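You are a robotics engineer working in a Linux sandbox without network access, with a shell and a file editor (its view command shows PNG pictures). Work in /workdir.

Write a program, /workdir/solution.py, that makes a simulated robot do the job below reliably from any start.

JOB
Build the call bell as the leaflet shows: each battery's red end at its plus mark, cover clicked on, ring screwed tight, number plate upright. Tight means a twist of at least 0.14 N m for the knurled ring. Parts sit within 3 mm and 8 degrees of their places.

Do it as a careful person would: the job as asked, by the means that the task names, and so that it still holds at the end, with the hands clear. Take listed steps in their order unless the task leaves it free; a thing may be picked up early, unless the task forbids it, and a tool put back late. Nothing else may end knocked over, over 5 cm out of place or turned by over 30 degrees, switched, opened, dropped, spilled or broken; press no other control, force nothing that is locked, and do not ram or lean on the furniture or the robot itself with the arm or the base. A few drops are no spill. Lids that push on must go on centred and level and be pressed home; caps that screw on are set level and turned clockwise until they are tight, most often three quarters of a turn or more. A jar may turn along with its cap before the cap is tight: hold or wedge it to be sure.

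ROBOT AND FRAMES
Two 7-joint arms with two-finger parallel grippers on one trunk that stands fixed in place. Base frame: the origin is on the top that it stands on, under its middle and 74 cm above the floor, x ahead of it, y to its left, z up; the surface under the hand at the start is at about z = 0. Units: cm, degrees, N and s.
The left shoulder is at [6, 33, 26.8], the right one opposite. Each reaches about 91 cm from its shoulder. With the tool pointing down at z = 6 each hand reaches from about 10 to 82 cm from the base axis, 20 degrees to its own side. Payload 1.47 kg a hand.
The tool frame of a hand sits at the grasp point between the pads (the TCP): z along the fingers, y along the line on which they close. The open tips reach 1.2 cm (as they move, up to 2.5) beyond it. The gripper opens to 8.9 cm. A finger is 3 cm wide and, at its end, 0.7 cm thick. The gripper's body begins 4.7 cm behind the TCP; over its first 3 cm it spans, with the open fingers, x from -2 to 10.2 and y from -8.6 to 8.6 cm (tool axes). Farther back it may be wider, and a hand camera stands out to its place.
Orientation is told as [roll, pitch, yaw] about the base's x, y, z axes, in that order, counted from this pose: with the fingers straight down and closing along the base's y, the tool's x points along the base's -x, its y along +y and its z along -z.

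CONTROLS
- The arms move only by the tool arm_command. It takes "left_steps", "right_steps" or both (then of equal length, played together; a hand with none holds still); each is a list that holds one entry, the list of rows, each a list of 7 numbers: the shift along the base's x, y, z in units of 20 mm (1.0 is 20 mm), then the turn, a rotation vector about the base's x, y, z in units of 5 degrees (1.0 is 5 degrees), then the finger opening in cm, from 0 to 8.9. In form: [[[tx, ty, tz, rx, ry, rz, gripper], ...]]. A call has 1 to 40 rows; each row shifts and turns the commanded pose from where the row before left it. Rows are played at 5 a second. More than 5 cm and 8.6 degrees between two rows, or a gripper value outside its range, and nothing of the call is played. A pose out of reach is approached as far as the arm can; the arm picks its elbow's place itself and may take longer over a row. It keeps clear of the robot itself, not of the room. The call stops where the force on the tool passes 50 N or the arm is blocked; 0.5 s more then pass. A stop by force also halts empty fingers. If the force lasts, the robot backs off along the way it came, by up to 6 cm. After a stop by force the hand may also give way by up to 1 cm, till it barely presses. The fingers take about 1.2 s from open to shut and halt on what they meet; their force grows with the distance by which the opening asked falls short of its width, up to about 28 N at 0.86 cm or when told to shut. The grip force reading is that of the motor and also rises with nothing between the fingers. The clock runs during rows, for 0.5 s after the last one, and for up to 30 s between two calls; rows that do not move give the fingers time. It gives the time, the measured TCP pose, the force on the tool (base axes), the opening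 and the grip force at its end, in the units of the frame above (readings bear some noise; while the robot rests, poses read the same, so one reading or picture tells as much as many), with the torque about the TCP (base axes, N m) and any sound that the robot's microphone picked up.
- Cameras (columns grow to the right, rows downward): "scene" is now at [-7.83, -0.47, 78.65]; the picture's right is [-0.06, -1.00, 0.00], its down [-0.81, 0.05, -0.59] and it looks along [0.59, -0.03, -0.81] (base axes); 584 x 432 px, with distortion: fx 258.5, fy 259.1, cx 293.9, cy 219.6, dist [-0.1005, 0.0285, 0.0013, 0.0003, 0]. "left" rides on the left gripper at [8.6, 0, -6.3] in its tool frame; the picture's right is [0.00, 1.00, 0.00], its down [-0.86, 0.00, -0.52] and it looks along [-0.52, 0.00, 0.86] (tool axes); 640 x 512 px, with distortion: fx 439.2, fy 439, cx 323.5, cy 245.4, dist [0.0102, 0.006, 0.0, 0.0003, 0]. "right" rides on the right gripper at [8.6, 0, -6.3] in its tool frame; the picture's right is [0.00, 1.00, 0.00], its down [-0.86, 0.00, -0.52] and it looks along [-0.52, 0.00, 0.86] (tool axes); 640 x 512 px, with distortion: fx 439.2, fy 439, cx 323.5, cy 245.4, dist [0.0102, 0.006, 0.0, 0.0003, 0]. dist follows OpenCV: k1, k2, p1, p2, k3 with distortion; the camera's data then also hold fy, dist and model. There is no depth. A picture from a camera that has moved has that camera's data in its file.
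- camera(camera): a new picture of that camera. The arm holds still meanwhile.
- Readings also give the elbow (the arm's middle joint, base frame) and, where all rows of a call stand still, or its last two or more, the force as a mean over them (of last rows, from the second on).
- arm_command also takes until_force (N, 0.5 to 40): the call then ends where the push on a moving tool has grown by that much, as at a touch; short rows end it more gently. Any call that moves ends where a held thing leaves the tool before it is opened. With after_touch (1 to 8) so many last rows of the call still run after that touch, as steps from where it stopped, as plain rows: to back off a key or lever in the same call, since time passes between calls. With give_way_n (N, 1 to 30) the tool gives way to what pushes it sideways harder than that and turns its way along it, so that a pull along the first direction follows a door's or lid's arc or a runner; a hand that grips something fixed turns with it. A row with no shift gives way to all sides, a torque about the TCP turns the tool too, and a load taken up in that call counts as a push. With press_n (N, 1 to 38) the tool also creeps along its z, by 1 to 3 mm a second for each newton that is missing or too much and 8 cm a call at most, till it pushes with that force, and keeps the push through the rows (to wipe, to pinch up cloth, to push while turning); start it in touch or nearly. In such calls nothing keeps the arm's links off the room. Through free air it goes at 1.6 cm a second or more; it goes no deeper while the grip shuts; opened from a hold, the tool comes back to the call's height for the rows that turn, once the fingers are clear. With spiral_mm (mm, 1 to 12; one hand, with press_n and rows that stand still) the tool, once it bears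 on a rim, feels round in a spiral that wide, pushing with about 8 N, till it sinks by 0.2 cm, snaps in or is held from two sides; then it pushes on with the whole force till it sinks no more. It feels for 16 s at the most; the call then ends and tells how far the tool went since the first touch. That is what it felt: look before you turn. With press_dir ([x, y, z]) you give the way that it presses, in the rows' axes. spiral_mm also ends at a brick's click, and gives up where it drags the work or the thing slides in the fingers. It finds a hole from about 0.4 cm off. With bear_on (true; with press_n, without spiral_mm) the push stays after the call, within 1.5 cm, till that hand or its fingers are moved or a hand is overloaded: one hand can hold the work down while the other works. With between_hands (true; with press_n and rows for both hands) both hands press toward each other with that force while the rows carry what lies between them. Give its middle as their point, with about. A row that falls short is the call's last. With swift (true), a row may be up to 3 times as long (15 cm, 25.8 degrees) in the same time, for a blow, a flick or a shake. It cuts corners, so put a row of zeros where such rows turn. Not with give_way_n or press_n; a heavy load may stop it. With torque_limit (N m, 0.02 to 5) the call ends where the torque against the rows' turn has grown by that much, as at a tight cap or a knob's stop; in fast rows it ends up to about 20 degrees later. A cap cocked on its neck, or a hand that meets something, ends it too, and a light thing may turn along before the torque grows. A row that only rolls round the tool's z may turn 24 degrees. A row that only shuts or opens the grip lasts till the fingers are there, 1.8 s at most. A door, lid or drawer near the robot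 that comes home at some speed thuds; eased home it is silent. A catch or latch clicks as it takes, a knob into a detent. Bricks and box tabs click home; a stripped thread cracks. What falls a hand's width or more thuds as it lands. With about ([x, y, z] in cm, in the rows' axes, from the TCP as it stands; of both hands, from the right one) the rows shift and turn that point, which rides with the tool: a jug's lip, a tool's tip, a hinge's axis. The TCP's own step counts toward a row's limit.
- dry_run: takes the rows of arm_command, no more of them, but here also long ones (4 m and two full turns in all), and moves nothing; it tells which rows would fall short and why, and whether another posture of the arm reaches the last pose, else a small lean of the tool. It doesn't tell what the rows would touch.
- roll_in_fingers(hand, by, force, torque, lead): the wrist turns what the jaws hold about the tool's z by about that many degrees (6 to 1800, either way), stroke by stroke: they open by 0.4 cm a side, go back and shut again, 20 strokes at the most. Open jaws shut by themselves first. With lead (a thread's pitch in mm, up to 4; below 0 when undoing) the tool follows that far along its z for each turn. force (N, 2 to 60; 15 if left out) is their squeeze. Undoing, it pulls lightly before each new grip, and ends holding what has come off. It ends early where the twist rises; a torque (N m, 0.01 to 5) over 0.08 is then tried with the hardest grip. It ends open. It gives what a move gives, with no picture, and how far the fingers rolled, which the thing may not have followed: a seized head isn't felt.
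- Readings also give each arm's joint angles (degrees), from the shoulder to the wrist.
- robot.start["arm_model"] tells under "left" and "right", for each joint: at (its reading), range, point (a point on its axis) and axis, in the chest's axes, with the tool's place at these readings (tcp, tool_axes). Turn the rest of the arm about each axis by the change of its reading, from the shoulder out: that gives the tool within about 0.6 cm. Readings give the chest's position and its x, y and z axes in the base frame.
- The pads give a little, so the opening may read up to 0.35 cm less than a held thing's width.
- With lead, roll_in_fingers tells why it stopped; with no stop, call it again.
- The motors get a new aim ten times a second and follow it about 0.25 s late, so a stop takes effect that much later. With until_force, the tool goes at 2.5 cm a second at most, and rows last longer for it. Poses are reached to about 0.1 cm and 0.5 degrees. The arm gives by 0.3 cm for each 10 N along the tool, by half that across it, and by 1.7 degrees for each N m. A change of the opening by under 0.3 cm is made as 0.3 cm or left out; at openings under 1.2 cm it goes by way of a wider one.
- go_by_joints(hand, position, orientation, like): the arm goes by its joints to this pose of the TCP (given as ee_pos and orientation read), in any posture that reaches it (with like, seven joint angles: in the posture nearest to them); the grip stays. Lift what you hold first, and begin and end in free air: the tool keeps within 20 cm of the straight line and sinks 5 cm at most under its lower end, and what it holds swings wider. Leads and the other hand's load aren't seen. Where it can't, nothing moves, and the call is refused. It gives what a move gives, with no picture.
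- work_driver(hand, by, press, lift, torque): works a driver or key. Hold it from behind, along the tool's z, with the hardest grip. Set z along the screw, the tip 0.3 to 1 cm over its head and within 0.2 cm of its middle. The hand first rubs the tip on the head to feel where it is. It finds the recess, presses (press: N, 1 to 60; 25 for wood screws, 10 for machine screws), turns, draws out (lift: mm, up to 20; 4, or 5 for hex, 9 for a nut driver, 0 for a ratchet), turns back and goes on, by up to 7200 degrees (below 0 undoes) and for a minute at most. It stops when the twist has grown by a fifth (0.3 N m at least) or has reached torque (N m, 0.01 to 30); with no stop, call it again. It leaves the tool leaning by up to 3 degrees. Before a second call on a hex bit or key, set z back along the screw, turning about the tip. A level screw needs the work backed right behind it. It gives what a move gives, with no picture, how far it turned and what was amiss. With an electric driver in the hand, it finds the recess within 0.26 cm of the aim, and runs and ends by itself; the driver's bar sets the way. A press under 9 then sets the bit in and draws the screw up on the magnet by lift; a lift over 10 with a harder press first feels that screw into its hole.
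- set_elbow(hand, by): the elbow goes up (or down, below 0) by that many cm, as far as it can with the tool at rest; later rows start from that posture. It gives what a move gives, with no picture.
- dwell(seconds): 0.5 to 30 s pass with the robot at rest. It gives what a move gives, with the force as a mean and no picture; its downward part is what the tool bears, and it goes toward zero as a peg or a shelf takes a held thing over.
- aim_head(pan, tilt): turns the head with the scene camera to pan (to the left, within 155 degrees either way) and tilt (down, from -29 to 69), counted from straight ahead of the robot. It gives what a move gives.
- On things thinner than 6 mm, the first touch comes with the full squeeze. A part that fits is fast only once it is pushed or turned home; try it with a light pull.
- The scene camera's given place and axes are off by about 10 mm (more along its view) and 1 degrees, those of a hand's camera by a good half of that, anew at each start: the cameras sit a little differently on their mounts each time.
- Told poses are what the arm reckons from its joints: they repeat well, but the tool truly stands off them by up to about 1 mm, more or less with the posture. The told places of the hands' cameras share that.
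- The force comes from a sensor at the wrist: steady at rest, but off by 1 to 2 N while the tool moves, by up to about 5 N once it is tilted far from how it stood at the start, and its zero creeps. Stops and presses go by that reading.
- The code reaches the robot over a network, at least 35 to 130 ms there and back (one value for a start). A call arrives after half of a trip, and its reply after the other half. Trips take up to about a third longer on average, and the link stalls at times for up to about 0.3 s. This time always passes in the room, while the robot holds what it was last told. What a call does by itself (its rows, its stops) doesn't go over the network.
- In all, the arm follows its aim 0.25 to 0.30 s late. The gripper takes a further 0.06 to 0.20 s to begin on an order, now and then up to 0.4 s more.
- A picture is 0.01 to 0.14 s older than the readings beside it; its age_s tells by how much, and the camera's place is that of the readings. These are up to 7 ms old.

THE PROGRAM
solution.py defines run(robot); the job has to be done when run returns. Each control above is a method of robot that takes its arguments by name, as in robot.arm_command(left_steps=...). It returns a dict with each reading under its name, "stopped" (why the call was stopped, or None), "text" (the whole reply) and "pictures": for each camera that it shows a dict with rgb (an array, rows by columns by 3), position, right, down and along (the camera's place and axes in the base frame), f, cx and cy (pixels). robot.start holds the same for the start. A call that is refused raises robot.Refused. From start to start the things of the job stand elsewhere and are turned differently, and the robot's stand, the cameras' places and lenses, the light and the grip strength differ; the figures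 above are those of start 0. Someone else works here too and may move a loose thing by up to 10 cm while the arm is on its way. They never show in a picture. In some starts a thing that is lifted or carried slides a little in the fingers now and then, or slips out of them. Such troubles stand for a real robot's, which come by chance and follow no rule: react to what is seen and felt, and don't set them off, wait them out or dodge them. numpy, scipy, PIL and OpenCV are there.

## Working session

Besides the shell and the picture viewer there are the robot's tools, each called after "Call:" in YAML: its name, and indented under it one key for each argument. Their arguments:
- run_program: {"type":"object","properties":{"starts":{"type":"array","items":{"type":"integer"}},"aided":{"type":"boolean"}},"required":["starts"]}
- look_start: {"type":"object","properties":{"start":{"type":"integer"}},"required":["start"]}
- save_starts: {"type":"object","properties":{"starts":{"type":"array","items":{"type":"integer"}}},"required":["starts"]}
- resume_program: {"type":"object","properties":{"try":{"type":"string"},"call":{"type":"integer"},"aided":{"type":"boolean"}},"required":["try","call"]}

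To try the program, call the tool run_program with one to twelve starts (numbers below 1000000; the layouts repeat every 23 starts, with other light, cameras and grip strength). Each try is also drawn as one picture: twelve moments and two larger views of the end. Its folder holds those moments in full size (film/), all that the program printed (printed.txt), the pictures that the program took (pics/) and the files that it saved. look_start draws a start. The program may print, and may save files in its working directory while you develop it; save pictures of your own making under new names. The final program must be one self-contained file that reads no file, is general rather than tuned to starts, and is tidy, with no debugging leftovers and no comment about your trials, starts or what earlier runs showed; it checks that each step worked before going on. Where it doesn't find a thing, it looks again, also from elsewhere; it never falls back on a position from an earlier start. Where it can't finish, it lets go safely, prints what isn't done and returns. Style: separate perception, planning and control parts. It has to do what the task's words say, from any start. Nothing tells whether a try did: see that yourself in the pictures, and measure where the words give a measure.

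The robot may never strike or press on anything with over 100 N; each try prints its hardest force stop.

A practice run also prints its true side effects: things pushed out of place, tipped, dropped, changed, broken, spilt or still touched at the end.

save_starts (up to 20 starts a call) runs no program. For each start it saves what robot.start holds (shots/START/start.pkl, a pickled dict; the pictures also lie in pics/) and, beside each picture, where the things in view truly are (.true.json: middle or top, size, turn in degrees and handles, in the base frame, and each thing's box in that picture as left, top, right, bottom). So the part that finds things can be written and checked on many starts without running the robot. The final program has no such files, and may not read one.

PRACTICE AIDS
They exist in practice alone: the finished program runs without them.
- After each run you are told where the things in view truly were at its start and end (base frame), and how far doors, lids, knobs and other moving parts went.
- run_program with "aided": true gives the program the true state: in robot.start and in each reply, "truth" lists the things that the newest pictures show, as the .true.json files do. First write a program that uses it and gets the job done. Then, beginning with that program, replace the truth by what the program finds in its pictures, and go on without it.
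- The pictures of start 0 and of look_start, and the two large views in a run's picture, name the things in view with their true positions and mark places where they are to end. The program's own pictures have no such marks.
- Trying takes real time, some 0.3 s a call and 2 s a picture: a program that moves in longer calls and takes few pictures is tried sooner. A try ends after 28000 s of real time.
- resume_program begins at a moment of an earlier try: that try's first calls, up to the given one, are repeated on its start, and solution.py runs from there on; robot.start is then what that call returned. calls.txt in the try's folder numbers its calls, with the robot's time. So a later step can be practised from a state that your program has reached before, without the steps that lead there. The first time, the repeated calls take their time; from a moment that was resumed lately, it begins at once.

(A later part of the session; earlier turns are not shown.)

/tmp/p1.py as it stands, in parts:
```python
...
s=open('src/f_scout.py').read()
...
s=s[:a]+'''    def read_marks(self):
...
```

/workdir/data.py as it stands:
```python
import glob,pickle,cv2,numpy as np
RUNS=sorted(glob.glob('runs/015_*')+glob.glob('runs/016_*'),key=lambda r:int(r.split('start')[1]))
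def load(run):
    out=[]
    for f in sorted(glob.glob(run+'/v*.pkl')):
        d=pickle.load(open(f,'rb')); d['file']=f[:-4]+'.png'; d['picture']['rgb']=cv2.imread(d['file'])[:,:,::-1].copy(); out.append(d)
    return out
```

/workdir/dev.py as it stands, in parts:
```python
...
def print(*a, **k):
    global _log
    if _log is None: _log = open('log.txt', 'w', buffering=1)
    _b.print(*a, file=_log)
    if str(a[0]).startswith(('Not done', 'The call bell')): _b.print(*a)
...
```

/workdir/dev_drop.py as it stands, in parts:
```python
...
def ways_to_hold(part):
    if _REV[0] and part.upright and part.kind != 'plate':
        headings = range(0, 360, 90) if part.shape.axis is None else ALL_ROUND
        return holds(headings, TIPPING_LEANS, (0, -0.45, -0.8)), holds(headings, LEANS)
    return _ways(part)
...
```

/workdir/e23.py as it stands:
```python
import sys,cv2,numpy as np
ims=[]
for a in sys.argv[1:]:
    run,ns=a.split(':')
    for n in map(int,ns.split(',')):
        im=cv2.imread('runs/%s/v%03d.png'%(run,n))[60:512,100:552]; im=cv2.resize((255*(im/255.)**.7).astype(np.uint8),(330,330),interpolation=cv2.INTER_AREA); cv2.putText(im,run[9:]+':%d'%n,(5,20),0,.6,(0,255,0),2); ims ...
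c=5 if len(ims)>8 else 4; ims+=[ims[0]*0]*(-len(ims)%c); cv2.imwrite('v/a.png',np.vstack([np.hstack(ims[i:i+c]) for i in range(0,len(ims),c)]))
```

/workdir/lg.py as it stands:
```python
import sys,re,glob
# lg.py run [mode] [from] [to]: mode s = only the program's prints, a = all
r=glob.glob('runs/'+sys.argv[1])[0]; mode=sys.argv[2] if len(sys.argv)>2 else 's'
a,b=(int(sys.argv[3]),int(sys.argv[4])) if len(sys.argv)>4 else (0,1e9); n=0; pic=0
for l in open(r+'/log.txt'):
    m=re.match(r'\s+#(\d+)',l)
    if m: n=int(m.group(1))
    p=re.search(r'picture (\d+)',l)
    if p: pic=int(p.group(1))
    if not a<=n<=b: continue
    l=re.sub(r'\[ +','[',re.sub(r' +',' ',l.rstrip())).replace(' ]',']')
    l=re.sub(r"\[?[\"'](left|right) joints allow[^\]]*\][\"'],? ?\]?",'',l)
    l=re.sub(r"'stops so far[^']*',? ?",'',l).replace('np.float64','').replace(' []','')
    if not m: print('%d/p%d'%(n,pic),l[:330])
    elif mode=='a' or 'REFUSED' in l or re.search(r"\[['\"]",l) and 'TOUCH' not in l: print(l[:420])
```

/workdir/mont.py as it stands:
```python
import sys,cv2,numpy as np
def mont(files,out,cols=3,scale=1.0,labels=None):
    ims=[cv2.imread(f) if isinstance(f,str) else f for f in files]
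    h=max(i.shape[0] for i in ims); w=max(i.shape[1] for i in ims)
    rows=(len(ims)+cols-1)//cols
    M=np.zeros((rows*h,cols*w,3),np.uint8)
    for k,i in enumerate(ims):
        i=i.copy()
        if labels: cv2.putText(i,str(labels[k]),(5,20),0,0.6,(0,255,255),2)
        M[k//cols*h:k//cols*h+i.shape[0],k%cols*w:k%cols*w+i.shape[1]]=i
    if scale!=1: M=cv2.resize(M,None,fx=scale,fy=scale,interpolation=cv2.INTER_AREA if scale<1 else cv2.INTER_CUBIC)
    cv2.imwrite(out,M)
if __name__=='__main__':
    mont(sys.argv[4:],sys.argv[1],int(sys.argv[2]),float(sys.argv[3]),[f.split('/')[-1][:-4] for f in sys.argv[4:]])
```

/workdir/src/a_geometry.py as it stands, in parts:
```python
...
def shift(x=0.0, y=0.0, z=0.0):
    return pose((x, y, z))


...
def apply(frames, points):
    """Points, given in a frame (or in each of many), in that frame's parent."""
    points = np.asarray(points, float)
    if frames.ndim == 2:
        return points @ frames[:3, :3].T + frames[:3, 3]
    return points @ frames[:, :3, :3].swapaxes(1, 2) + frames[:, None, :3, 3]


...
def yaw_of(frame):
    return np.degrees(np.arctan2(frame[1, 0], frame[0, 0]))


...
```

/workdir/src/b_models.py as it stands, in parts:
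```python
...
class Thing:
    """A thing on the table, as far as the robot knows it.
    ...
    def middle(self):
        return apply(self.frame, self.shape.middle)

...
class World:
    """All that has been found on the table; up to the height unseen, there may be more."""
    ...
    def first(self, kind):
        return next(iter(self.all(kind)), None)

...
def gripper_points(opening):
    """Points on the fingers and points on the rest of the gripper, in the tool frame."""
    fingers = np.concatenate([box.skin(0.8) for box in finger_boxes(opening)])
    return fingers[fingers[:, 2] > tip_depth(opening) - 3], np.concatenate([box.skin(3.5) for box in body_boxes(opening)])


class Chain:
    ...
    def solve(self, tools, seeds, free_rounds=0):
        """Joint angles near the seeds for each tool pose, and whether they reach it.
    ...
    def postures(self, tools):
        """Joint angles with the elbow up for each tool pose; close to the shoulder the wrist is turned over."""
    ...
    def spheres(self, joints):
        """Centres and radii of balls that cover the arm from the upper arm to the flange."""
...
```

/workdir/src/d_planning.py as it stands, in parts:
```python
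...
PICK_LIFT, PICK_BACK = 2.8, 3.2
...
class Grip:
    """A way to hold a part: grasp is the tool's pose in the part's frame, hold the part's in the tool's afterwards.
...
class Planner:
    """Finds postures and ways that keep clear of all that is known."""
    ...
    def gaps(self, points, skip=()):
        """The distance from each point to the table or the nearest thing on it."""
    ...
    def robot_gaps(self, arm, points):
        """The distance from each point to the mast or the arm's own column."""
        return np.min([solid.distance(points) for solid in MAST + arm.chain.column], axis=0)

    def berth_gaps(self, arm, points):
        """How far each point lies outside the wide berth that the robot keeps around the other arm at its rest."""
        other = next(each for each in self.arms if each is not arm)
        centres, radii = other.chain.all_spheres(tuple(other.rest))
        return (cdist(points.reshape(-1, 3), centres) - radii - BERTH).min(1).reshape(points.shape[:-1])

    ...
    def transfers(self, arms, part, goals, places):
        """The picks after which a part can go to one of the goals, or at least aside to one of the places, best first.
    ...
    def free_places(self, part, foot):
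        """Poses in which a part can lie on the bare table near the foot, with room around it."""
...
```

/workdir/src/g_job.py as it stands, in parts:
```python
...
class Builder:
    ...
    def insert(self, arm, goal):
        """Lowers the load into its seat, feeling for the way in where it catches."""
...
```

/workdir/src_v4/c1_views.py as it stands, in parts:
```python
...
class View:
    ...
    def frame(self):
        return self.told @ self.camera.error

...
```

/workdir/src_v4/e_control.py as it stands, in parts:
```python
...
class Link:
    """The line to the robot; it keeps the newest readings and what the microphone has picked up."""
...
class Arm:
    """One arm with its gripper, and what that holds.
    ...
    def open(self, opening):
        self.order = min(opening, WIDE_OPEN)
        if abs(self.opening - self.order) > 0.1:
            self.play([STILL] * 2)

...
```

```bash
cd /workdir && python lg.py 025_start24 s 18 600 | grep -v "refit\|board\|true-est\|foot \[\|battery\|misfit" | cut -c1-190 | sed "s/'name': //; s/'size': [^]]*], //" | head -120
```

```text
22/p9  level 0.92 0.92 tilt 0.1
22/p9 locate plate [76.69 4.95 3.94] yaw -172.5 tilt 0.0 [0.76 0.66]
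22/p9 SCEN plate 0 [{'table number plate', 'centre': [76.8, 4.9, 4.0], 'yaw': -173.0, 'tilt': 0, 'foot_top_z': [1.0, 7.0]}]
22/p9 plans [('left', (16.8), 1.6), ('left', (17.3), 2.6), ('left', (17.4), 0.7), ('left', (17.4), 1.2)]
25/p10  check plate 0.93 [0.08 0.02 0. 0.15 0.06 0.05]
29/p11  imprint plate 0.94 191 37
39/p13  level 0.81 0.83 tilt 90.3
39/p13 locate plate [62.81 28.05 0.24] yaw -101.8 tilt 90.0 [0.77 0.77]
39/p13 SCEN plate 1 [{'table number plate', 'centre': [62.8, 28.0, 0.3], 'yaw': -102.0, 'tilt': 90, 'foot_top_z': [0.0, 0.5]}]
45/p16 locate module [72.48 22.46 1.68] yaw -82.2 tilt 24.4 [0.82 0.79]
45/p16 SCEN module 0 [{'radio module', 'centre': [72.5, 22.4, 1.7], 'yaw': -56.0, 'tilt': 25, 'foot_top_z': [-0.3, 3.8]}]
45/p16 plans [('left', (8.5), 0.0), ('left', (8.8), 0.5), ('left', (9.0), 0.9), ('left', (9.1), 0.0)]
48/p17  check module 0.75 [0. 0.01 0. -0.11 0. -0.31]
54/p18  imprint module 0.63 426 310
65/p20  level 0.76 0.81 tilt 90.9
65/p20 locate module [50.41 31.12 1.95] yaw 78.8 tilt 90.0 [0.62 0.75]
65/p20 SCEN module 1 [{'radio module', 'centre': [50.4, 31.1, 2.0], 'yaw': -11.0, 'tilt': 91, 'foot_top_z': [-0.8, 4.8]}]
67/p21 plans [('left', (12.4), 2.8), ('left', (13.3), 2.8), ('left', (15.7), 1.2), ('left', (15.8), 1.2)]
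70/p22  check module 0.67 [-0.02 0.03 0. -0.23 0.05 0.2]
74/p23  imprint module 0.71 336 196
85/p25  level 0.80 0.85 tilt 179.4
85/p25 locate module [50.51 31.06 1.] yaw -160.5 tilt 180.0 [0.79 0.79]
85/p25 SCEN module 2
91/p28  level 0.87 0.94 tilt 2.1
91/p28 locate button [71.15 13.11 1.71] yaw -116.5 tilt 0.0 [0.81 0.79]
91/p28 SCEN button 0
91/p28 plans [('left', (8.3), 0.0), ('left', (8.4), 0.0), ('left', (8.6), 0.5), ('left', (8.6), 0.0)]
94/p29  check button 0.00 [0. 0. 0. 0. 0. 0.]
94/p29 SCEN trouble button the button is no longer where it was
98/p31  level 0.85 0.92 tilt 1.7
98/p31 locate button [72.23 10.26 1.7] yaw -87.1 tilt 0.0 [0.84 0.76]
98/p31 SCEN button 1
100/p32 plans [('left', (8.1), 0.0), ('left', (8.2), 0.0), ('left', (8.4), 0.0), ('left', (8.6), 0.5)]
102/p33  check button 0.87 [0.01 0.01 0. -0.01 -0.01 -0.]
107/p34  imprint button 0.55 375 306
120/p36 locate button [35.09 27.74 10.04] yaw 143.0 tilt 49.4 [0.33 0.37]
120/p36 again button
122/p37 again button [([5.1, 7.1, 1.7], 0.58)]
127/p39 locate button [2.45 6.08 1.14] yaw -91.1 tilt 13.3 [0. 0.]
127/p39 again button
131/p40 again button [([0.2, 6.6, 1.7], 0.81)]
136/p42  level 0.47 0.74 tilt 2.8
136/p42 locate button [0.19 6.66 2.04] yaw 123.6 tilt 2.8 [0.83 0.69]
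136/p42 SCEN button 2
139/p43 plans
139/p43 SCEN trouble button there is no way to get hold of it
145/p45  level 0.51 0.75 tilt 3.8
145/p45 locate button [0.17 6.73 1.99] yaw -76.3 tilt 3.8 [0.82 0.68]
145/p45 SCEN button 3
154/p48  level 0.95 0.96 tilt 0.4
154/p48 locate ring [78.44 11.33 2.05] yaw 29.7 tilt 0.0 [0.85 0.79]
154/p48 SCEN ring 0
154/p48 plans [('left', (8.0), 0.0), ('left', (8.1), 0.0), ('left', (8.1), 0.0), ('left', (8.2), 0.0)]
158/p49  check ring 0.75 [0.03 0.02 0. 0.04 0.04 -0.]
162/p50  imprint ring 0.79 345 222
173/p52  level 0.85 0.86 tilt 89.9
173/p52 locate ring [41.5 28.18 2.8] yaw 168.2 tilt 90.0 [0.8 0.62]
173/p52 SCEN ring 1
175/p53 plans [('left', (15.5), 1.2), ('left', (16.4), 1.9), ('left', (16.7), 2.4), ('left', (16.9), 2.2)]
178/p54  check ring 0.88 [-0.01 -0.03 -0. -0.01 -0.03 0.1]
182/p55  imprint ring 0.84 349 242
192/p57  level 0.89 0.90 tilt 90.1
192/p57 locate ring [41.42 27.81 2.8] yaw -11.6 tilt 90.0 [0.8 0.6]
192/p57 SCEN ring 2
194/p58 plans [('left', (15.6), 1.2), ('left', (16.4), 1.9), ('left', (16.7), 2.4), ('left', (16.8), 2.2)]
197/p59  check ring 0.85 [0.02 -0. -0. 0.06 0.31 0.06]
201/p60  imprint ring 0.79 319 227
211/p62  level 0.88 0.89 tilt 90.0
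211/p62 locate ring [41.44 28.27 2.8] yaw -11.0 tilt 90.0 [0.79 0.63]
211/p62 SCEN ring 3
217/p65  level 0.93 0.92 tilt 0.3
217/p65 locate cover [37.71 4.07 2.03] yaw 46.3 tilt 0.0 [0.81 0.82]
217/p65 SCEN cover 0
217/p65 plans [('left', (8.4), 0.0), ('left', (8.4), 0.0), ('left', (9.0), 0.5), ('left', (9.2), 0.9)]
221/p66  check cover 0.85 [0.01 0.03 0. 0.05 -0.08 0.11]
226/p67  imprint cover 1.00 240 139
237/p69  level 0.99 0.68 tilt 87.9
237/p69 locate cover [62.4 4.11 2.79] yaw 38.3 tilt 90.0 [0.32 0.74]
237/p69 again cover
239/p70 again cover [([51.7, 14.7, 2.5], 0.58)]
243/p72 locate cover [51.73 15.46 1.38] yaw 168.5 tilt 6.2 [0.3 0.07]
243/p72 again cover [([47.1, 47.4, 1.1], 0.62), ([45.1, 51.8, 2.1], 0.61), ([47.4, 45.2, 2.1], 0.59)]
247/p74 locate cover [48.53 47.87 2.21] yaw -83.5 tilt 24.6 [0. 0.]
247/p74 again cover
249/p75 again cover
251/p76 again cover
259/p80 again cover [([37.0, 57.7, 2.1], 0.58)]
263/p82 locate cover [36.83 58.46 3.07] yaw -83.5 tilt 17.9 [0. 0.]
263/p82 again cover
265/p83 again cover
267/p84 again cover
275/p88 again cover
287/p92 again cover
301/p97 calibrate [1. 1. 1. 1.] [-0.0423, -0.2742, 0.8178, 0.3337, -0.0851, -0.8585]
301/p97 again cover
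312/p101 again cover
324/p105 again cover
338/p110 again cover
338/p110 SCEN trouble cover the cover is nowhere to be seen
338/p110 SCEN end
343/p112  level 0.79 0.85 tilt 25.7
343/p112 plans [('right', (4.4), 0.0), ('right', (5.1), 1.0), ('right', (5.5), 1.0), ('right', (5.6), 2.0)]
352/p114  placing 1.2
361/p116  first touch 0.53
 #362 t670 cpu0.0 ar r [51.15, 8.0, 4.67] [0.7, 25.1, -11.6] F [-0.4, -0.9, 1.9] Mz -0.04 w 1.36 {'press_n': 18, 'press_dir': [0.0, 0.0, -1.0], 'spiral_mm': 2.5} ['the right tool went since 
363/p116  after spiral -0.05
369/p118  level 0.75 0.78 tilt 5.8
375/p118  touch -0.04
376/p118  pressed 0.01
386/p122  level 0.84 0.83 tilt 0.6
386/p122 plans [('right', (4.6), 0.0), ('right', (4.9), 1.0), ('right', (5.2), 0.0), ('right', (5.3), 2.0)]
396/p124  placing 1.8
406/p126  first touch 0.60
 #407 t742 cpu0.0 ar r [51.53, 10.79, 4.76] [-0.4, 26.6, 165.8] F [-0.1, 0.3, -0.3] Mz 0.03 w 1.4 {'press_n': 18, 'press_dir': [0.0, 0.0, -1.0], 'spiral_mm': 2.5} ['the right tool went since
408/p126  after spiral 0.07
414/p128  level 0.71 0.77 tilt 10.6
418/p128  touch 0.10
 #419 t762 cpu0.0 ar r [51.81, 10.84, 5.55] [-0.2, 0.0, 74.9] F [-1.2, -2.4, 3.2] Mz 0.04 w 0.88 {'until_force': 30} ['stopped in row 13 (right hand): the force on the tool passed its limit 
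419/p128  pressed 0.05
432/p132 locate cover [37.1 58.36 3.77] yaw -75.0 tilt 57.4 [0. 0.]
```

```bash
cd /workdir && python lg.py 025_start19 s 200 232 | grep -v "true-est\|foot \[" | cut -c1-210; python lg.py 025_start24 a 107 118 | cut -c1-250;  python lg.py 025_start24 a 417 421 | cut -c1-420; python e23.py 025_start19:12,13,14,66,67,68 025_start24:12,13,14,41,42,68,69,51,52
```

```text
200/p64 SCEN end
204/p66  level 0.66 0.81 tilt 3.9
204/p66 locate battery [20.26 13.09 1.7] yaw -116.4 tilt 0.0 [0.61 0.7]
204/p66  refit battery board [0.69 0.67] [-0.04 -0.03 -0.01 0.01 -0.01 0.06]
204/p66  board [26.98 10.94 0.48] -175.91208407900976
204/p66  misfit 23.38 -0.70 55.0
204/p66  misfit 21.40 -0.70 125.0
204/p66 plans [('left', (4.3), 0.0), ('left', (5.0), 1.0), ('left', (5.1), 1.5), ('left', (5.3), 1.0)]
207/p67  check battery 0.92 [0.17 0.03 -0. -0.02 0.01 -1.43]
211/p68  imprint battery 0.58 227 98
212/p68  placing 1.4
 #213 t518 cpu0.1 go l [22.92, 11.66, 9.65] [0.0, 24.9, -117.6] F [0.9, 0.5, 0.7] Mz 0.01 w 0.0 q [64, -13, 2, 155, -23, 57, 144] dq 1 ['stopped (left hand): the held thing left the tool; the commanded pose is 
213/p68 battery: the battery slipped out of the fingers
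217/p70 locate battery [24.81 14.05 2.51] yaw 149.9 tilt 82.1 [0. 0.]
217/p70 again battery [([28.8, 7.3, 1.7], 0.76)]
221/p72  level 0.88 0.91 tilt 16.2
221/p72 locate battery [28.79 7.25 1.69] yaw -140.9 tilt 0.0 [0.76 0.73]
221/p72  refit battery board [0.55 0.44] [0.03 -0.05 -0.01 -0.01 -0.01 0.1]
221/p72  board [27. 10.89 0.48] -175.8118933294814
221/p72  misfit 14.38 -0.71 79.5
221/p72  misfit 11.97 -0.71 100.5
221/p72 plans
221/p72 battery: there is no way to get hold of it
225/p74  level 0.89 0.92 tilt 6.7
225/p74 locate battery [28.83 7.26 1.71] yaw -140.9 tilt 0.0 [0.72 0.8]
225/p74  refit battery board [0.43 0.58] [0.04 0.01 -0.01 -0. -0.01 -0.09]
225/p74  board [27.04 10.89 0.48] -175.90455595055437
225/p74  misfit 14.33 -0.69 79.5
225/p74  misfit 11.93 -0.69 100.5
225/p74 plans
225/p74 battery: there is no way to get hold of it
229/p76  level 0.95 0.99 tilt 5.7
229/p76 locate battery [28.82 7.27 1.71] yaw -140.9 tilt 0.0 [0.8 0.75]
229/p76  refit battery board [0.65 0.41] [-0.05 0.01 -0.02 -0. -0.01 -0.25]
229/p76  board [26.99 10.9 0.48] -176.15634126133233
229/p76  misfit 14.35 -0.69 79.5
229/p76  misfit 11.95 -0.69 100.5
229/p76 plans
229/p76 battery: there is no way to get hold of it
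 #107 picture 34 left cpu 0.0
107/p34  imprint button 0.55 375 306
 #108 t222 cpu0.1 ar l [70.75, 10.63, 6.83] [0.1, 59.1, 168.2] F [1.9, 0.4, -2.3] Mz -0.09 w 3.12
 #109 t224 cpu0.7 go l [70.71, 10.62, 15.84] [0.1, 59.1, 168.2] F [1.9, 0.7, -1.9] Mz -0.13 w 3.12 q [43, 36, -26, 119, 1, -29, 17] dq 1
 #110 t226 cpu0.0 go l [63.29, 19.42, 11.33] [-1.4, 20.8, 172.0] F [1.1, 0.0, -0.7] Mz 0.0 w 3.12 q [27, 20, -13, 119, 2, 20, 6] dq 0
 #111 t228 cpu0.0 go l [46.69, 26.7, 16.47] [-0.5, -15.1, 168.8] F [-0.5, 0.0, 0.2] Mz -0.02 w 3.12 q [12, 5, -3, 120, -1, 70, -2] dq 2
 #112 t229 cpu0.0 go l [40.7, 27.66, 6.52] [-0.1, -31.1, 168.7] F [-1.0, -0.4, 0.6] Mz -0.06 w 3.12 q [12, 17, -3, 124, 0, 70, -2] dq 2
 #113 t231 cpu0.0 ar l [40.71, 27.63, 5.05] [-0.1, -31.0, 168.7] F [-0.8, -0.2, 0.4] Mz -0.04 w 3.12 {'until_force': 4.5}
 #114 t234 cpu0.0 ar l [40.7, 27.63, 3.48] [-0.1, -31.1, 168.7] F [-1.2, -0.2, 1.5] Mz -0.04 w 3.12 {'until_force': 4.5} ['stopped in row 14 (left hand): TOUCHt']
 #115 t235 cpu0.0 ar l [40.71, 27.63, 3.48] [-0.1, -31.1, 168.7] F [-0.7, -0.1, 0.9] Mz -0.04 w 3.76
 #116 t237 cpu0.0 ar l [40.72, 27.66, 8.73] [-0.1, -31.0, 168.7] F [-0.9, -0.4, 0.5] Mz -0.07 w 3.76
 #117 t239 cpu0.3 go l [41.23, 27.32, 13.2] [-0.1, -13.0, 164.8] F [-0.3, 0.0, 0.2] Mz -0.01 w 3.76 q [9, -4, 1, 136, -2, 60, -4] dq 0
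 #118 picture 35 left cpu 0.0
 #417 t755 cpu0.0 ar r [51.61, 10.83, 7.01] [0.1, 0.1, 74.9] F [-0.1, -0.6, 0.0] Mz 0.02 w 0.0 {'until_force': 12}
 #418 t759 cpu0.0 ar r [51.65, 10.89, 5.6] [-0.4, -0.1, 74.9] F [-0.4, -1.0, 0.7] Mz 0.02 w 0.0 {'until_force': 4.5} ['stopped in row 16 (right hand): TOUCHt']
418/p128  touch 0.10
 #419 t762 cpu0.0 ar r [51.81, 10.84, 5.55] [-0.2, 0.0, 74.9] F [-1.2, -2.4, 3.2] Mz 0.04 w 0.88 {'until_force': 30} ['stopped in row 13 (right hand): the force on the tool passed its limit at 50 N (the readings are from after the stop); the commanded pose is now the measured one']
419/p128  pressed 0.05
 #420 t763 cpu0.0 ar r [51.55, 10.93, 8.4] [-0.4, -0.2, 75.0] F [-0.5, -0.7, -0.2] Mz 0.01 w 0.0
 #421 t765 cpu0.0 ar r [51.55, 10.93, 8.38] [-0.4, -0.2, 75.0] F [-0.4, -0.5, -0.4] Mz 0.02 w 4.96
```

View /workdir/v/a.png

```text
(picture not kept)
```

```bash
cd /workdir && python - <<'EOF'
import pickle,glob
for r,ns in(('025_start24',(9,12,13,35,36,37,38,39,40,41)),('025_start19',(9,12,13))):
  for n in ns:
    d=pickle.load(open('/workdir/runs/%s/v%03d.pkl'%(r,n),'rb'))
    print(n,d['last']['clock'],[(t['name'][-6:],t['centre'],t['yaw'],t['tilt']) for t in d['truth'] or [] if 'button' in t['name'] or 'plate' in t['name']])
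EOF
python lg.py 025_start19 a 30 35 | cut -c1-150; python lg.py 025_start24 a 30 35 | cut -c1-150; python e23.py 025_start24:35,36,37,38 025_start19:35,36,40,41,28,29,19,20,71,72,70
```

```text
9 36.5 [('button', [71.2, 13.1, 1.8], -62.0, 0), (' plate', [76.8, 4.9, 4.0], -173.0, 0)]
12 63.9 [('button', [71.2, 13.1, 1.8], -62.0, 0), (' plate', [62.8, 28.0, 0.3], -102.0, 90)]
13 66.3 [('button', [71.2, 13.1, 1.8], -62.0, 0), (' plate', [62.8, 28.0, 0.3], -102.0, 90)]
35 238.8 []
36 240.8 []
37 242.9 []
38 245.5 []
39 253.2 []
40 258.2 []
41 261.8 []
9 38.7 [('button', [59.6, 8.2, 1.8], 169.0, 0), (' plate', [66.3, 5.7, 4.0], 176.0, 0)]
12 66.6 [('button', [59.6, 8.2, 1.8], 169.0, 0), (' plate', [48.9, 26.4, 0.3], 164.0, 90)]
13 69.1 [('button', [59.6, 8.2, 1.8], 169.0, 0), (' plate', [48.9, 26.4, 0.3], 164.0, 90)]
 #30 t54 cpu0.1 ar l [66.33, 5.64, 8.42] [0.2, 0.0, 176.1] F [-0.3, 0.2, -0.3] Mz 0.0 w 0.48
 #31 t56 cpu0.2 go l [60.18, 4.01, 14.73] [0.2, 0.0, 176.1] F [-0.6, 0.1, -0.2] Mz 0.0 w 0.48 q [27, 32, 2, 86, -1, 62, 25] dq 0
 #32 t58 cpu0.0 go l [49.29, 27.89, 8.1] [20.1, -0.6, 163.2] F [-1.4, -0.3, -1.1] Mz 0.08 w 0.48 q [-4, 12, 3, 129, 24, 49, -35] dq 1
 #33 t61 cpu0.0 ar l [49.45, 27.78, 4.38] [19.9, -0.2, 163.7] F [-1.4, 0.2, -0.3] Mz 0.07 w 0.48 {'until_force': 4.5} ['stopped in row 12 (left hand):
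 #34 t63 cpu0.0 ar l [49.45, 27.78, 4.36] [19.9, -0.2, 163.7] F [-1.2, -0.1, -0.8] Mz 0.06 w 5.04
 #35 t65 cpu0.0 ar l [49.36, 27.72, 11.38] [19.9, -0.2, 163.7] F [-1.7, 0.0, -1.0] Mz 0.08 w 5.04
 #30 t52 cpu0.1 ar l [76.69, 4.92, 8.86] [-0.1, 23.9, -172.5] F [0.7, -0.3, -1.1] Mz 0.03 w 0.48
 #31 t54 cpu0.2 go l [76.71, 4.89, 25.86] [-0.2, 23.9, -172.3] F [0.7, 0.0, -1.2] Mz 0.01 w 0.48 q [26, 49, -3, 47, -12, 64, 36] dq 0
 #32 t56 cpu0.0 go l [64.09, 27.64, 8.51] [-21.7, 22.3, -110.0] F [-0.5, -1.3, -0.9] Mz -0.08 w 0.48 q [15, 48, -2, 72, -22, 82, 96] dq 0
 #33 t58 cpu0.0 ar l [64.25, 27.67, 4.86] [-21.7, 22.3, -110.1] F [-0.8, -1.1, 0.2] Mz -0.09 w 0.48 {'until_force': 4.5} ['stopped in row 12 (left han
 #34 t60 cpu0.0 ar l [64.33, 27.67, 4.83] [-21.7, 22.3, -110.1] F [-0.4, -1.0, -0.5] Mz -0.07 w 5.04
 #35 t62 cpu0.0 ar l [64.3, 27.72, 11.85] [-21.7, 22.3, -110.1] F [-0.4, -1.3, -0.6] Mz -0.08 w 5.04
```

View /workdir/v/a.png

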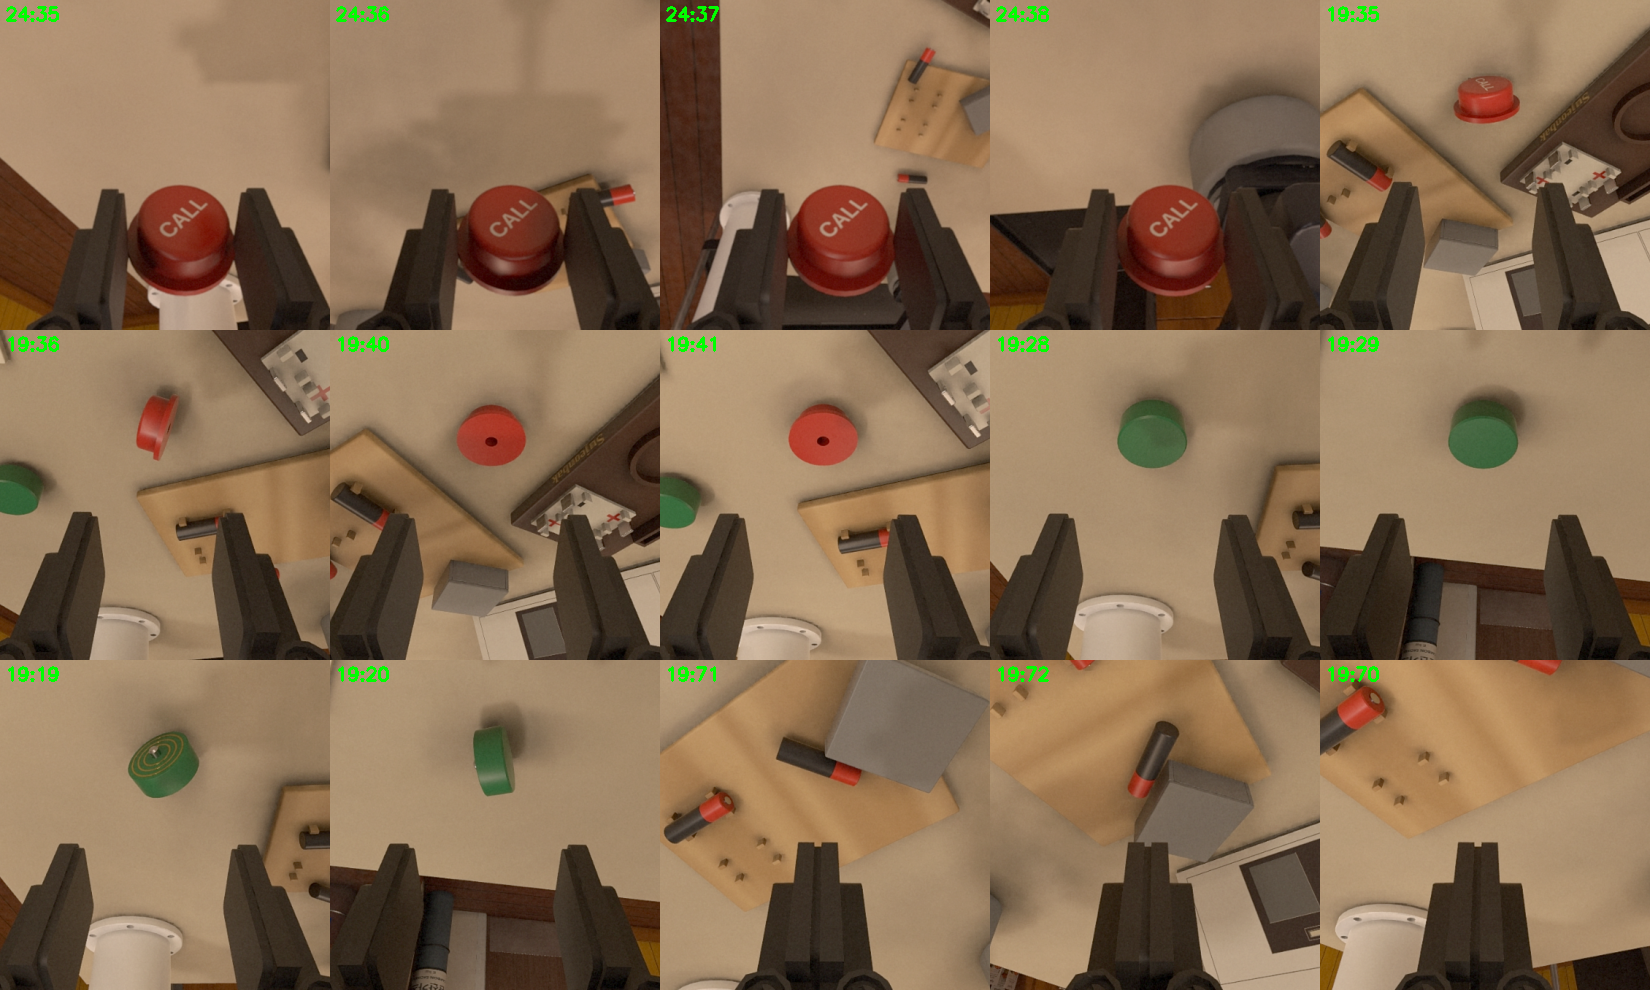

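```bash
cd /workdir && cat t9.py; cat tp.py | head -30; ls runs/025_start19/state* runs/025_start24/state* | tr '\n' ' ' | sed 's/runs\/025_start//g'
```

```text
from sim import *
def why(b,part):
    P=b.planner
    for arm in P.arms:
        ways=HANDLING[part.kind].ways+list(HANDLING[part.kind].odd_ways); gs=[Grip(part,*w) for w in ways]; tools=np.array([part.frame@g.grasp for g in gs])
        low,ok=arm.chain.postures(tools); high,ok2=arm.chain.solve(shift(z=PICK_LIFT)@tools@shift(z=-PICK_BACK),low); rows=[]
        for w,g,t,q,qh,o,o2 in zip(ways,gs,tools,low,high,ok,ok2):
            f,body=gripper_points(g.wide); H=apply(t,body); c,r=arm.chain.spheres(q)
            rows.append((min(P.gaps(apply(t,f),[part]).min(),P.robot_gaps(arm,apply(t,f)).min()-.6),P.gaps(H,[part]).min()-.5,P.robot_gaps(arm,H).min()-1.08,P.berth_gaps(arm,H).min(),o-.5,o2-.5,(np.linalg.norm(H[:,None]-c[0,:2],axis=-1)-8).min(),(P.robot_gaps(arm,c[:,3:])-r[3:]).min()+1,(P.berth_gaps(arm,c)-r).min(),(P.gaps(c,[part])-r).min()-.5))
        rows=np.array(rows); print(arm.hand,part.middle,round(yaw_of(part.frame)),dict(zip('near hand own berth ik ik2 upper armown armberth arm'.split(),np.cumprod(rows>0,1).sum(0).tolist())))
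        for k in np.nonzero((rows[:,:4]>0).all(1))[0][:int(os.environ.get('N',0))]: print('   ',ways[k][:4],low[k].round(),rows[k,4:])
        for p in P.pickings(arm,part,ways)[:3]: print('  pick',round(p.cost,1),p.joints.round(),P.route(arm,p.joints) is not None)
if __name__=='__main__':
  for s in sys.argv[1:]:
    b=rehearse(int(s)); b.todo and why(b,b.world.first(b.todo[0]))
from lab import *
import json
class Fake:
    def __init__(s,st): s.start=st
def setq(link,arm,q):
    f=arm.chain.forward(q)[0][0]; r=link.readings=dict(link.readings)
    r[arm.hand+'_joint angles']=q; r[arm.hand+'_ee_pos']=f[:3,3]; r[arm.hand+'_orientation']=Rotation.from_matrix((f@arm.FLIP)[:3,:3]).as_euler('xyz',degrees=True)
def truth_of(s):
    T=[]
    fs=[json.load(open(f))['things'] for k in (s,s+23) for f in glob.glob(f'shots/{k}/pics/*.true.json')]
    for r in RUNS:
        if int(r.split('start')[1])%23==s: fs+=[pickle.load(open(f,'rb'))['truth'] or [] for f in sorted(glob.glob(r+'/v*.pkl'))]
    for t in sum(fs,[]):
        if 'centre' in t and not any(u['name']==t['name'] and np.linalg.norm(np.subtract(u['centre'],t['centre']))<1.5 for u in T): T.append(t)
    return T
if __name__=='__main__':
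  for s in map(int,sys.argv[1:]):
    st=pickle.load(open(f'shots/{s}/start.pkl','rb')); link=Link(Fake(st)); arms=[Arm(link,h) for h in('left','right')]
    T=truth_of(s); w=from_truth(T); w.unseen=0; P=Planner(w,arms); t0=time.time()
    for a in arms:
        sd=np.sign(a.chain.shoulder[1]); a.rest=a.chain.postures(rest_pose(a)[None])[0][0]; setq(link,a,a.rest)
    foot=w.first('foot')
    if foot is None: print(s,'no foot'); continue
    S=seats([1,-1]); fitted=[]; line='%2d foot %s '%(s,foot.middle[:2].round())
    for k in STEPS:
        p=w.first(k)
        if p is None: line+='|%s -'%k[:3]; continue
        if p.frame[2,3]%1>.15 and p.frame[2,3]%1<.85 or k!='plate' and p.frame[2,3]<0: p.frame[2,3]=1
        goals=[g for x in S[k] for g in alike(p,foot.frame@x)]
        r=[P.transfer(a,p,goals) for a in arms]; b=int(r[1][0]<r[0][0]-2)
19/state022.pkl 19/state045.pkl 19/state067.pkl 19/state083.pkl 19/state113.pkl 19/state135.pkl 19/state159.pkl 19/state165.pkl 19/state171.pkl 19/state182.pkl 19/state188.pkl 19/state194.pkl 19/state204.pkl 19/state221.pkl 19/state225.pkl 19/state229.pkl 19/state233.pkl 19/state237.pkl 19/state241.pkl 19/state245.pkl 19/state249.pkl 19/state253.pkl 19/state257.pkl 19/state261.pkl 24/state022.pkl 24/state045.pkl 24/state067.pkl 24/state091.pkl 24/state100.pkl 24/state139.pkl 24/state154.pkl 24/state175.pkl 24/state194.pkl 24/state217.pkl 24/state343.pkl 24/state386.pkl 
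```

```bash
cd /workdir && cat > st.py <<'EOF'
"""load a planner state: from st import *; P,part,foot,goals=state('025_start19',221)"""
from lab import *
import os
class Fake:
    def __init__(s,st): s.start=st
def state(run,n):
    d=pickle.load(open('runs/%s/state%03d.pkl'%(run,n),'rb')); link=Link(Fake(pickle.load(open('runs/%s/start.pkl'%run,'rb'))))
    arms=[Arm(link,h) for h in('left','right')]; link.readings=d['last']; w=World(); w.unseen=0
    w.things=[Thing(k,f) for k,f in d['things']]; w.cloth=None if d['cloth'] is None else cKDTree(d['cloth'])
    for a,r in zip(arms,d['rests']): a.rest=r
    return Planner(w,arms),w.things[d['part']],w.first('foot'),d['goals']
def why(P,part,ways):
    for arm in P.arms:
        gs=[Grip(part,*w) for w in ways]; tools=np.array([part.frame@g.grasp for g in gs])
        low,ok=arm.chain.postures(tools); high,ok2=arm.chain.solve(shift(z=PICK_LIFT)@tools@shift(z=-PICK_BACK),low); rows=[]
        for w,g,t,q,qh,o,o2 in zip(ways,gs,tools,low,high,ok,ok2):
            f,body=gripper_points(g.wide); H=apply(t,body); c,r=arm.chain.spheres(q)
            rows.append((min(P.gaps(apply(t,f),[part]).min(),P.robot_gaps(arm,apply(t,f)).min()-.6),P.gaps(H,[part]).min()-.5,P.robot_gaps(arm,H).min()-1.08,P.berth_gaps(arm,H).min(),o-.5,o2-.5,(np.linalg.norm(H[:,None]-c[0,:2],axis=-1)-8).min(),(P.robot_gaps(arm,c[:,3:])-r[3:]).min()+1,(P.berth_gaps(arm,c)-r).min(),(P.gaps(c,[part])-r).min()-.5))
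        rows=np.array(rows); print(arm.hand,len(ways),part.middle,round(yaw_of(part.frame)),dict(zip('near hand own berth ik ik2 upper armown armberth arm'.split(),np.cumprod(rows>0,1).sum(0).tolist())))
if __name__=='__main__':
    for a in sys.argv[1:]:
        r,n=a.split(':'); P,part,foot,goals=state(r,int(n)); pl=P.free_places(part,foot); print(a,part.kind,'places',len(pl)//8,[p[:2,3].round().tolist() for p in pl[::8]])
        for ways in ways_to_hold(part):
            if len(ways): why(P,part,ways)
        t=time.time(); print([(p.arm.hand,round(p.cost,1)) for p in P.transfers(P.arms,part,goals,pl)[:4]],round(time.time()-t,1))
EOF
OMP_NUM_THREADS=1 python st.py 025_start19:221 025_start19:182 025_start24:175 025_start24:139; python - <<'EOF'
import sys; sys.path.insert(0,'/workdir')
from st import *
P,part,foot,goals=state('025_start19',221); c=P.world.cloth.data; print(c.min(0),c.max(0),len(c)); print([(t.kind,t.middle.round().tolist()) for t in P.world.things])
EOF
```

```text
025_start19:221 battery places 6 [[52.0, -13.0], [49.0, -13.0], [55.0, -13.0], [46.0, -13.0], [58.0, -13.0], [43.0, -13.0]]
left 154 [28.79  7.25  1.69] -141 {'near': 15, 'hand': 14, 'own': 14, 'berth': 14, 'ik': 12, 'ik2': 12, 'upper': 12, 'armown': 12, 'armberth': 12, 'arm': 12}
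right 154 [28.79  7.25  1.69] -141 {'near': 15, 'hand': 14, 'own': 14, 'berth': 14, 'ik': 14, 'ik2': 13, 'upper': 13, 'armown': 13, 'armberth': 12, 'arm': 11}
left 532 [28.79  7.25  1.69] -141 {'near': 75, 'hand': 62, 'own': 62, 'berth': 62, 'ik': 60, 'ik2': 58, 'upper': 58, 'armown': 58, 'armberth': 58, 'arm': 58}
right 532 [28.79  7.25  1.69] -141 {'near': 75, 'hand': 62, 'own': 62, 'berth': 62, 'ik': 60, 'ik2': 56, 'upper': 56, 'armown': 56, 'armberth': 53, 'arm': 38}
[] 11.6
025_start19:182 cover places 6 [[52.0, -13.0], [49.0, -13.0], [55.0, -13.0], [46.0, -13.0], [58.0, -13.0], [43.0, -13.0]]
left 96 [28.8   2.41  2.05] 129 {'near': 96, 'hand': 72, 'own': 72, 'berth': 72, 'ik': 70, 'ik2': 61, 'upper': 61, 'armown': 61, 'armberth': 61, 'arm': 59}
right 96 [28.8   2.41  2.05] 129 {'near': 96, 'hand': 72, 'own': 72, 'berth': 72, 'ik': 72, 'ik2': 72, 'upper': 72, 'armown': 72, 'armberth': 67, 'arm': 52}
left 360 [28.8   2.41  2.05] 129 {'near': 360, 'hand': 226, 'own': 226, 'berth': 226, 'ik': 223, 'ik2': 193, 'upper': 193, 'armown': 193, 'armberth': 193, 'arm': 188}
right 360 [28.8   2.41  2.05] 129 {'near': 360, 'hand': 226, 'own': 226, 'berth': 226, 'ik': 226, 'ik2': 224, 'upper': 224, 'armown': 223, 'armberth': 204, 'arm': 171}
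[] 14.5
025_start24:175 ring places 6 [[41.0, 25.0], [44.0, 25.0], [41.0, 28.0], [38.0, 28.0], [38.0, 25.0], [62.0, 1.0]]
left 96 [41.5  28.18  2.8 ] 168 {'near': 96, 'hand': 80, 'own': 80, 'berth': 80, 'ik': 69, 'ik2': 46, 'upper': 46, 'armown': 46, 'armberth': 46, 'arm': 46}
right 96 [41.5  28.18  2.8 ] 168 {'near': 96, 'hand': 80, 'own': 80, 'berth': 80, 'ik': 44, 'ik2': 44, 'upper': 44, 'armown': 44, 'armberth': 16, 'arm': 16}
left 32 [41.5  28.18  2.8 ] 168 {'near': 32, 'hand': 32, 'own': 32, 'berth': 32, 'ik': 29, 'ik2': 23, 'upper': 23, 'armown': 23, 'armberth': 23, 'arm': 23}
right 32 [41.5  28.18  2.8 ] 168 {'near': 32, 'hand': 32, 'own': 32, 'berth': 32, 'ik': 22, 'ik2': 18, 'upper': 18, 'armown': 18, 'armberth': 14, 'arm': 14}
[('left', np.float64(12.9)), ('left', np.float64(13.8)), ('left', np.float64(13.9)), ('left', np.float64(14.0))] 15.4
025_start24:139 button places 6 [[41.0, 25.0], [44.0, 25.0], [41.0, 28.0], [38.0, 28.0], [38.0, 25.0], [62.0, 1.0]]
left 192 [0.19 6.66 2.04] 124 {'near': 0, 'hand': 0, 'own': 0, 'berth': 0, 'ik': 0, 'ik2': 0, 'upper': 0, 'armown': 0, 'armberth': 0, 'arm': 0}
right 192 [0.19 6.66 2.04] 124 {'near': 0, 'hand': 0, 'own': 0, 'berth': 0, 'ik': 0, 'ik2': 0, 'upper': 0, 'armown': 0, 'armberth': 0, 'arm': 0}
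[] 0.4
[78.75 -6.25  0.6 ] [91.25 15.    8.1 ] 303
[('leaflet', [45.0, -14.0, 13.0]), ('foot', [46.0, 8.0, 1.0]), ('battery board', [27.0, 11.0, 0.0]), ('parts board', [67.0, 13.0, 1.0]), ('battery', [29.0, 7.0, 2.0]), ('battery', [29.0, 16.0, 2.0]), ('cover', [29.0, 2.0, 2.0]), ('module', [37.0, 29.0, 1.0]), ('button', [40.0, 17.0, 1.0]), ('ring', [67.0, 13.0, 2.0]), ('plate', [49.0, 26.0, 0.0])]
```

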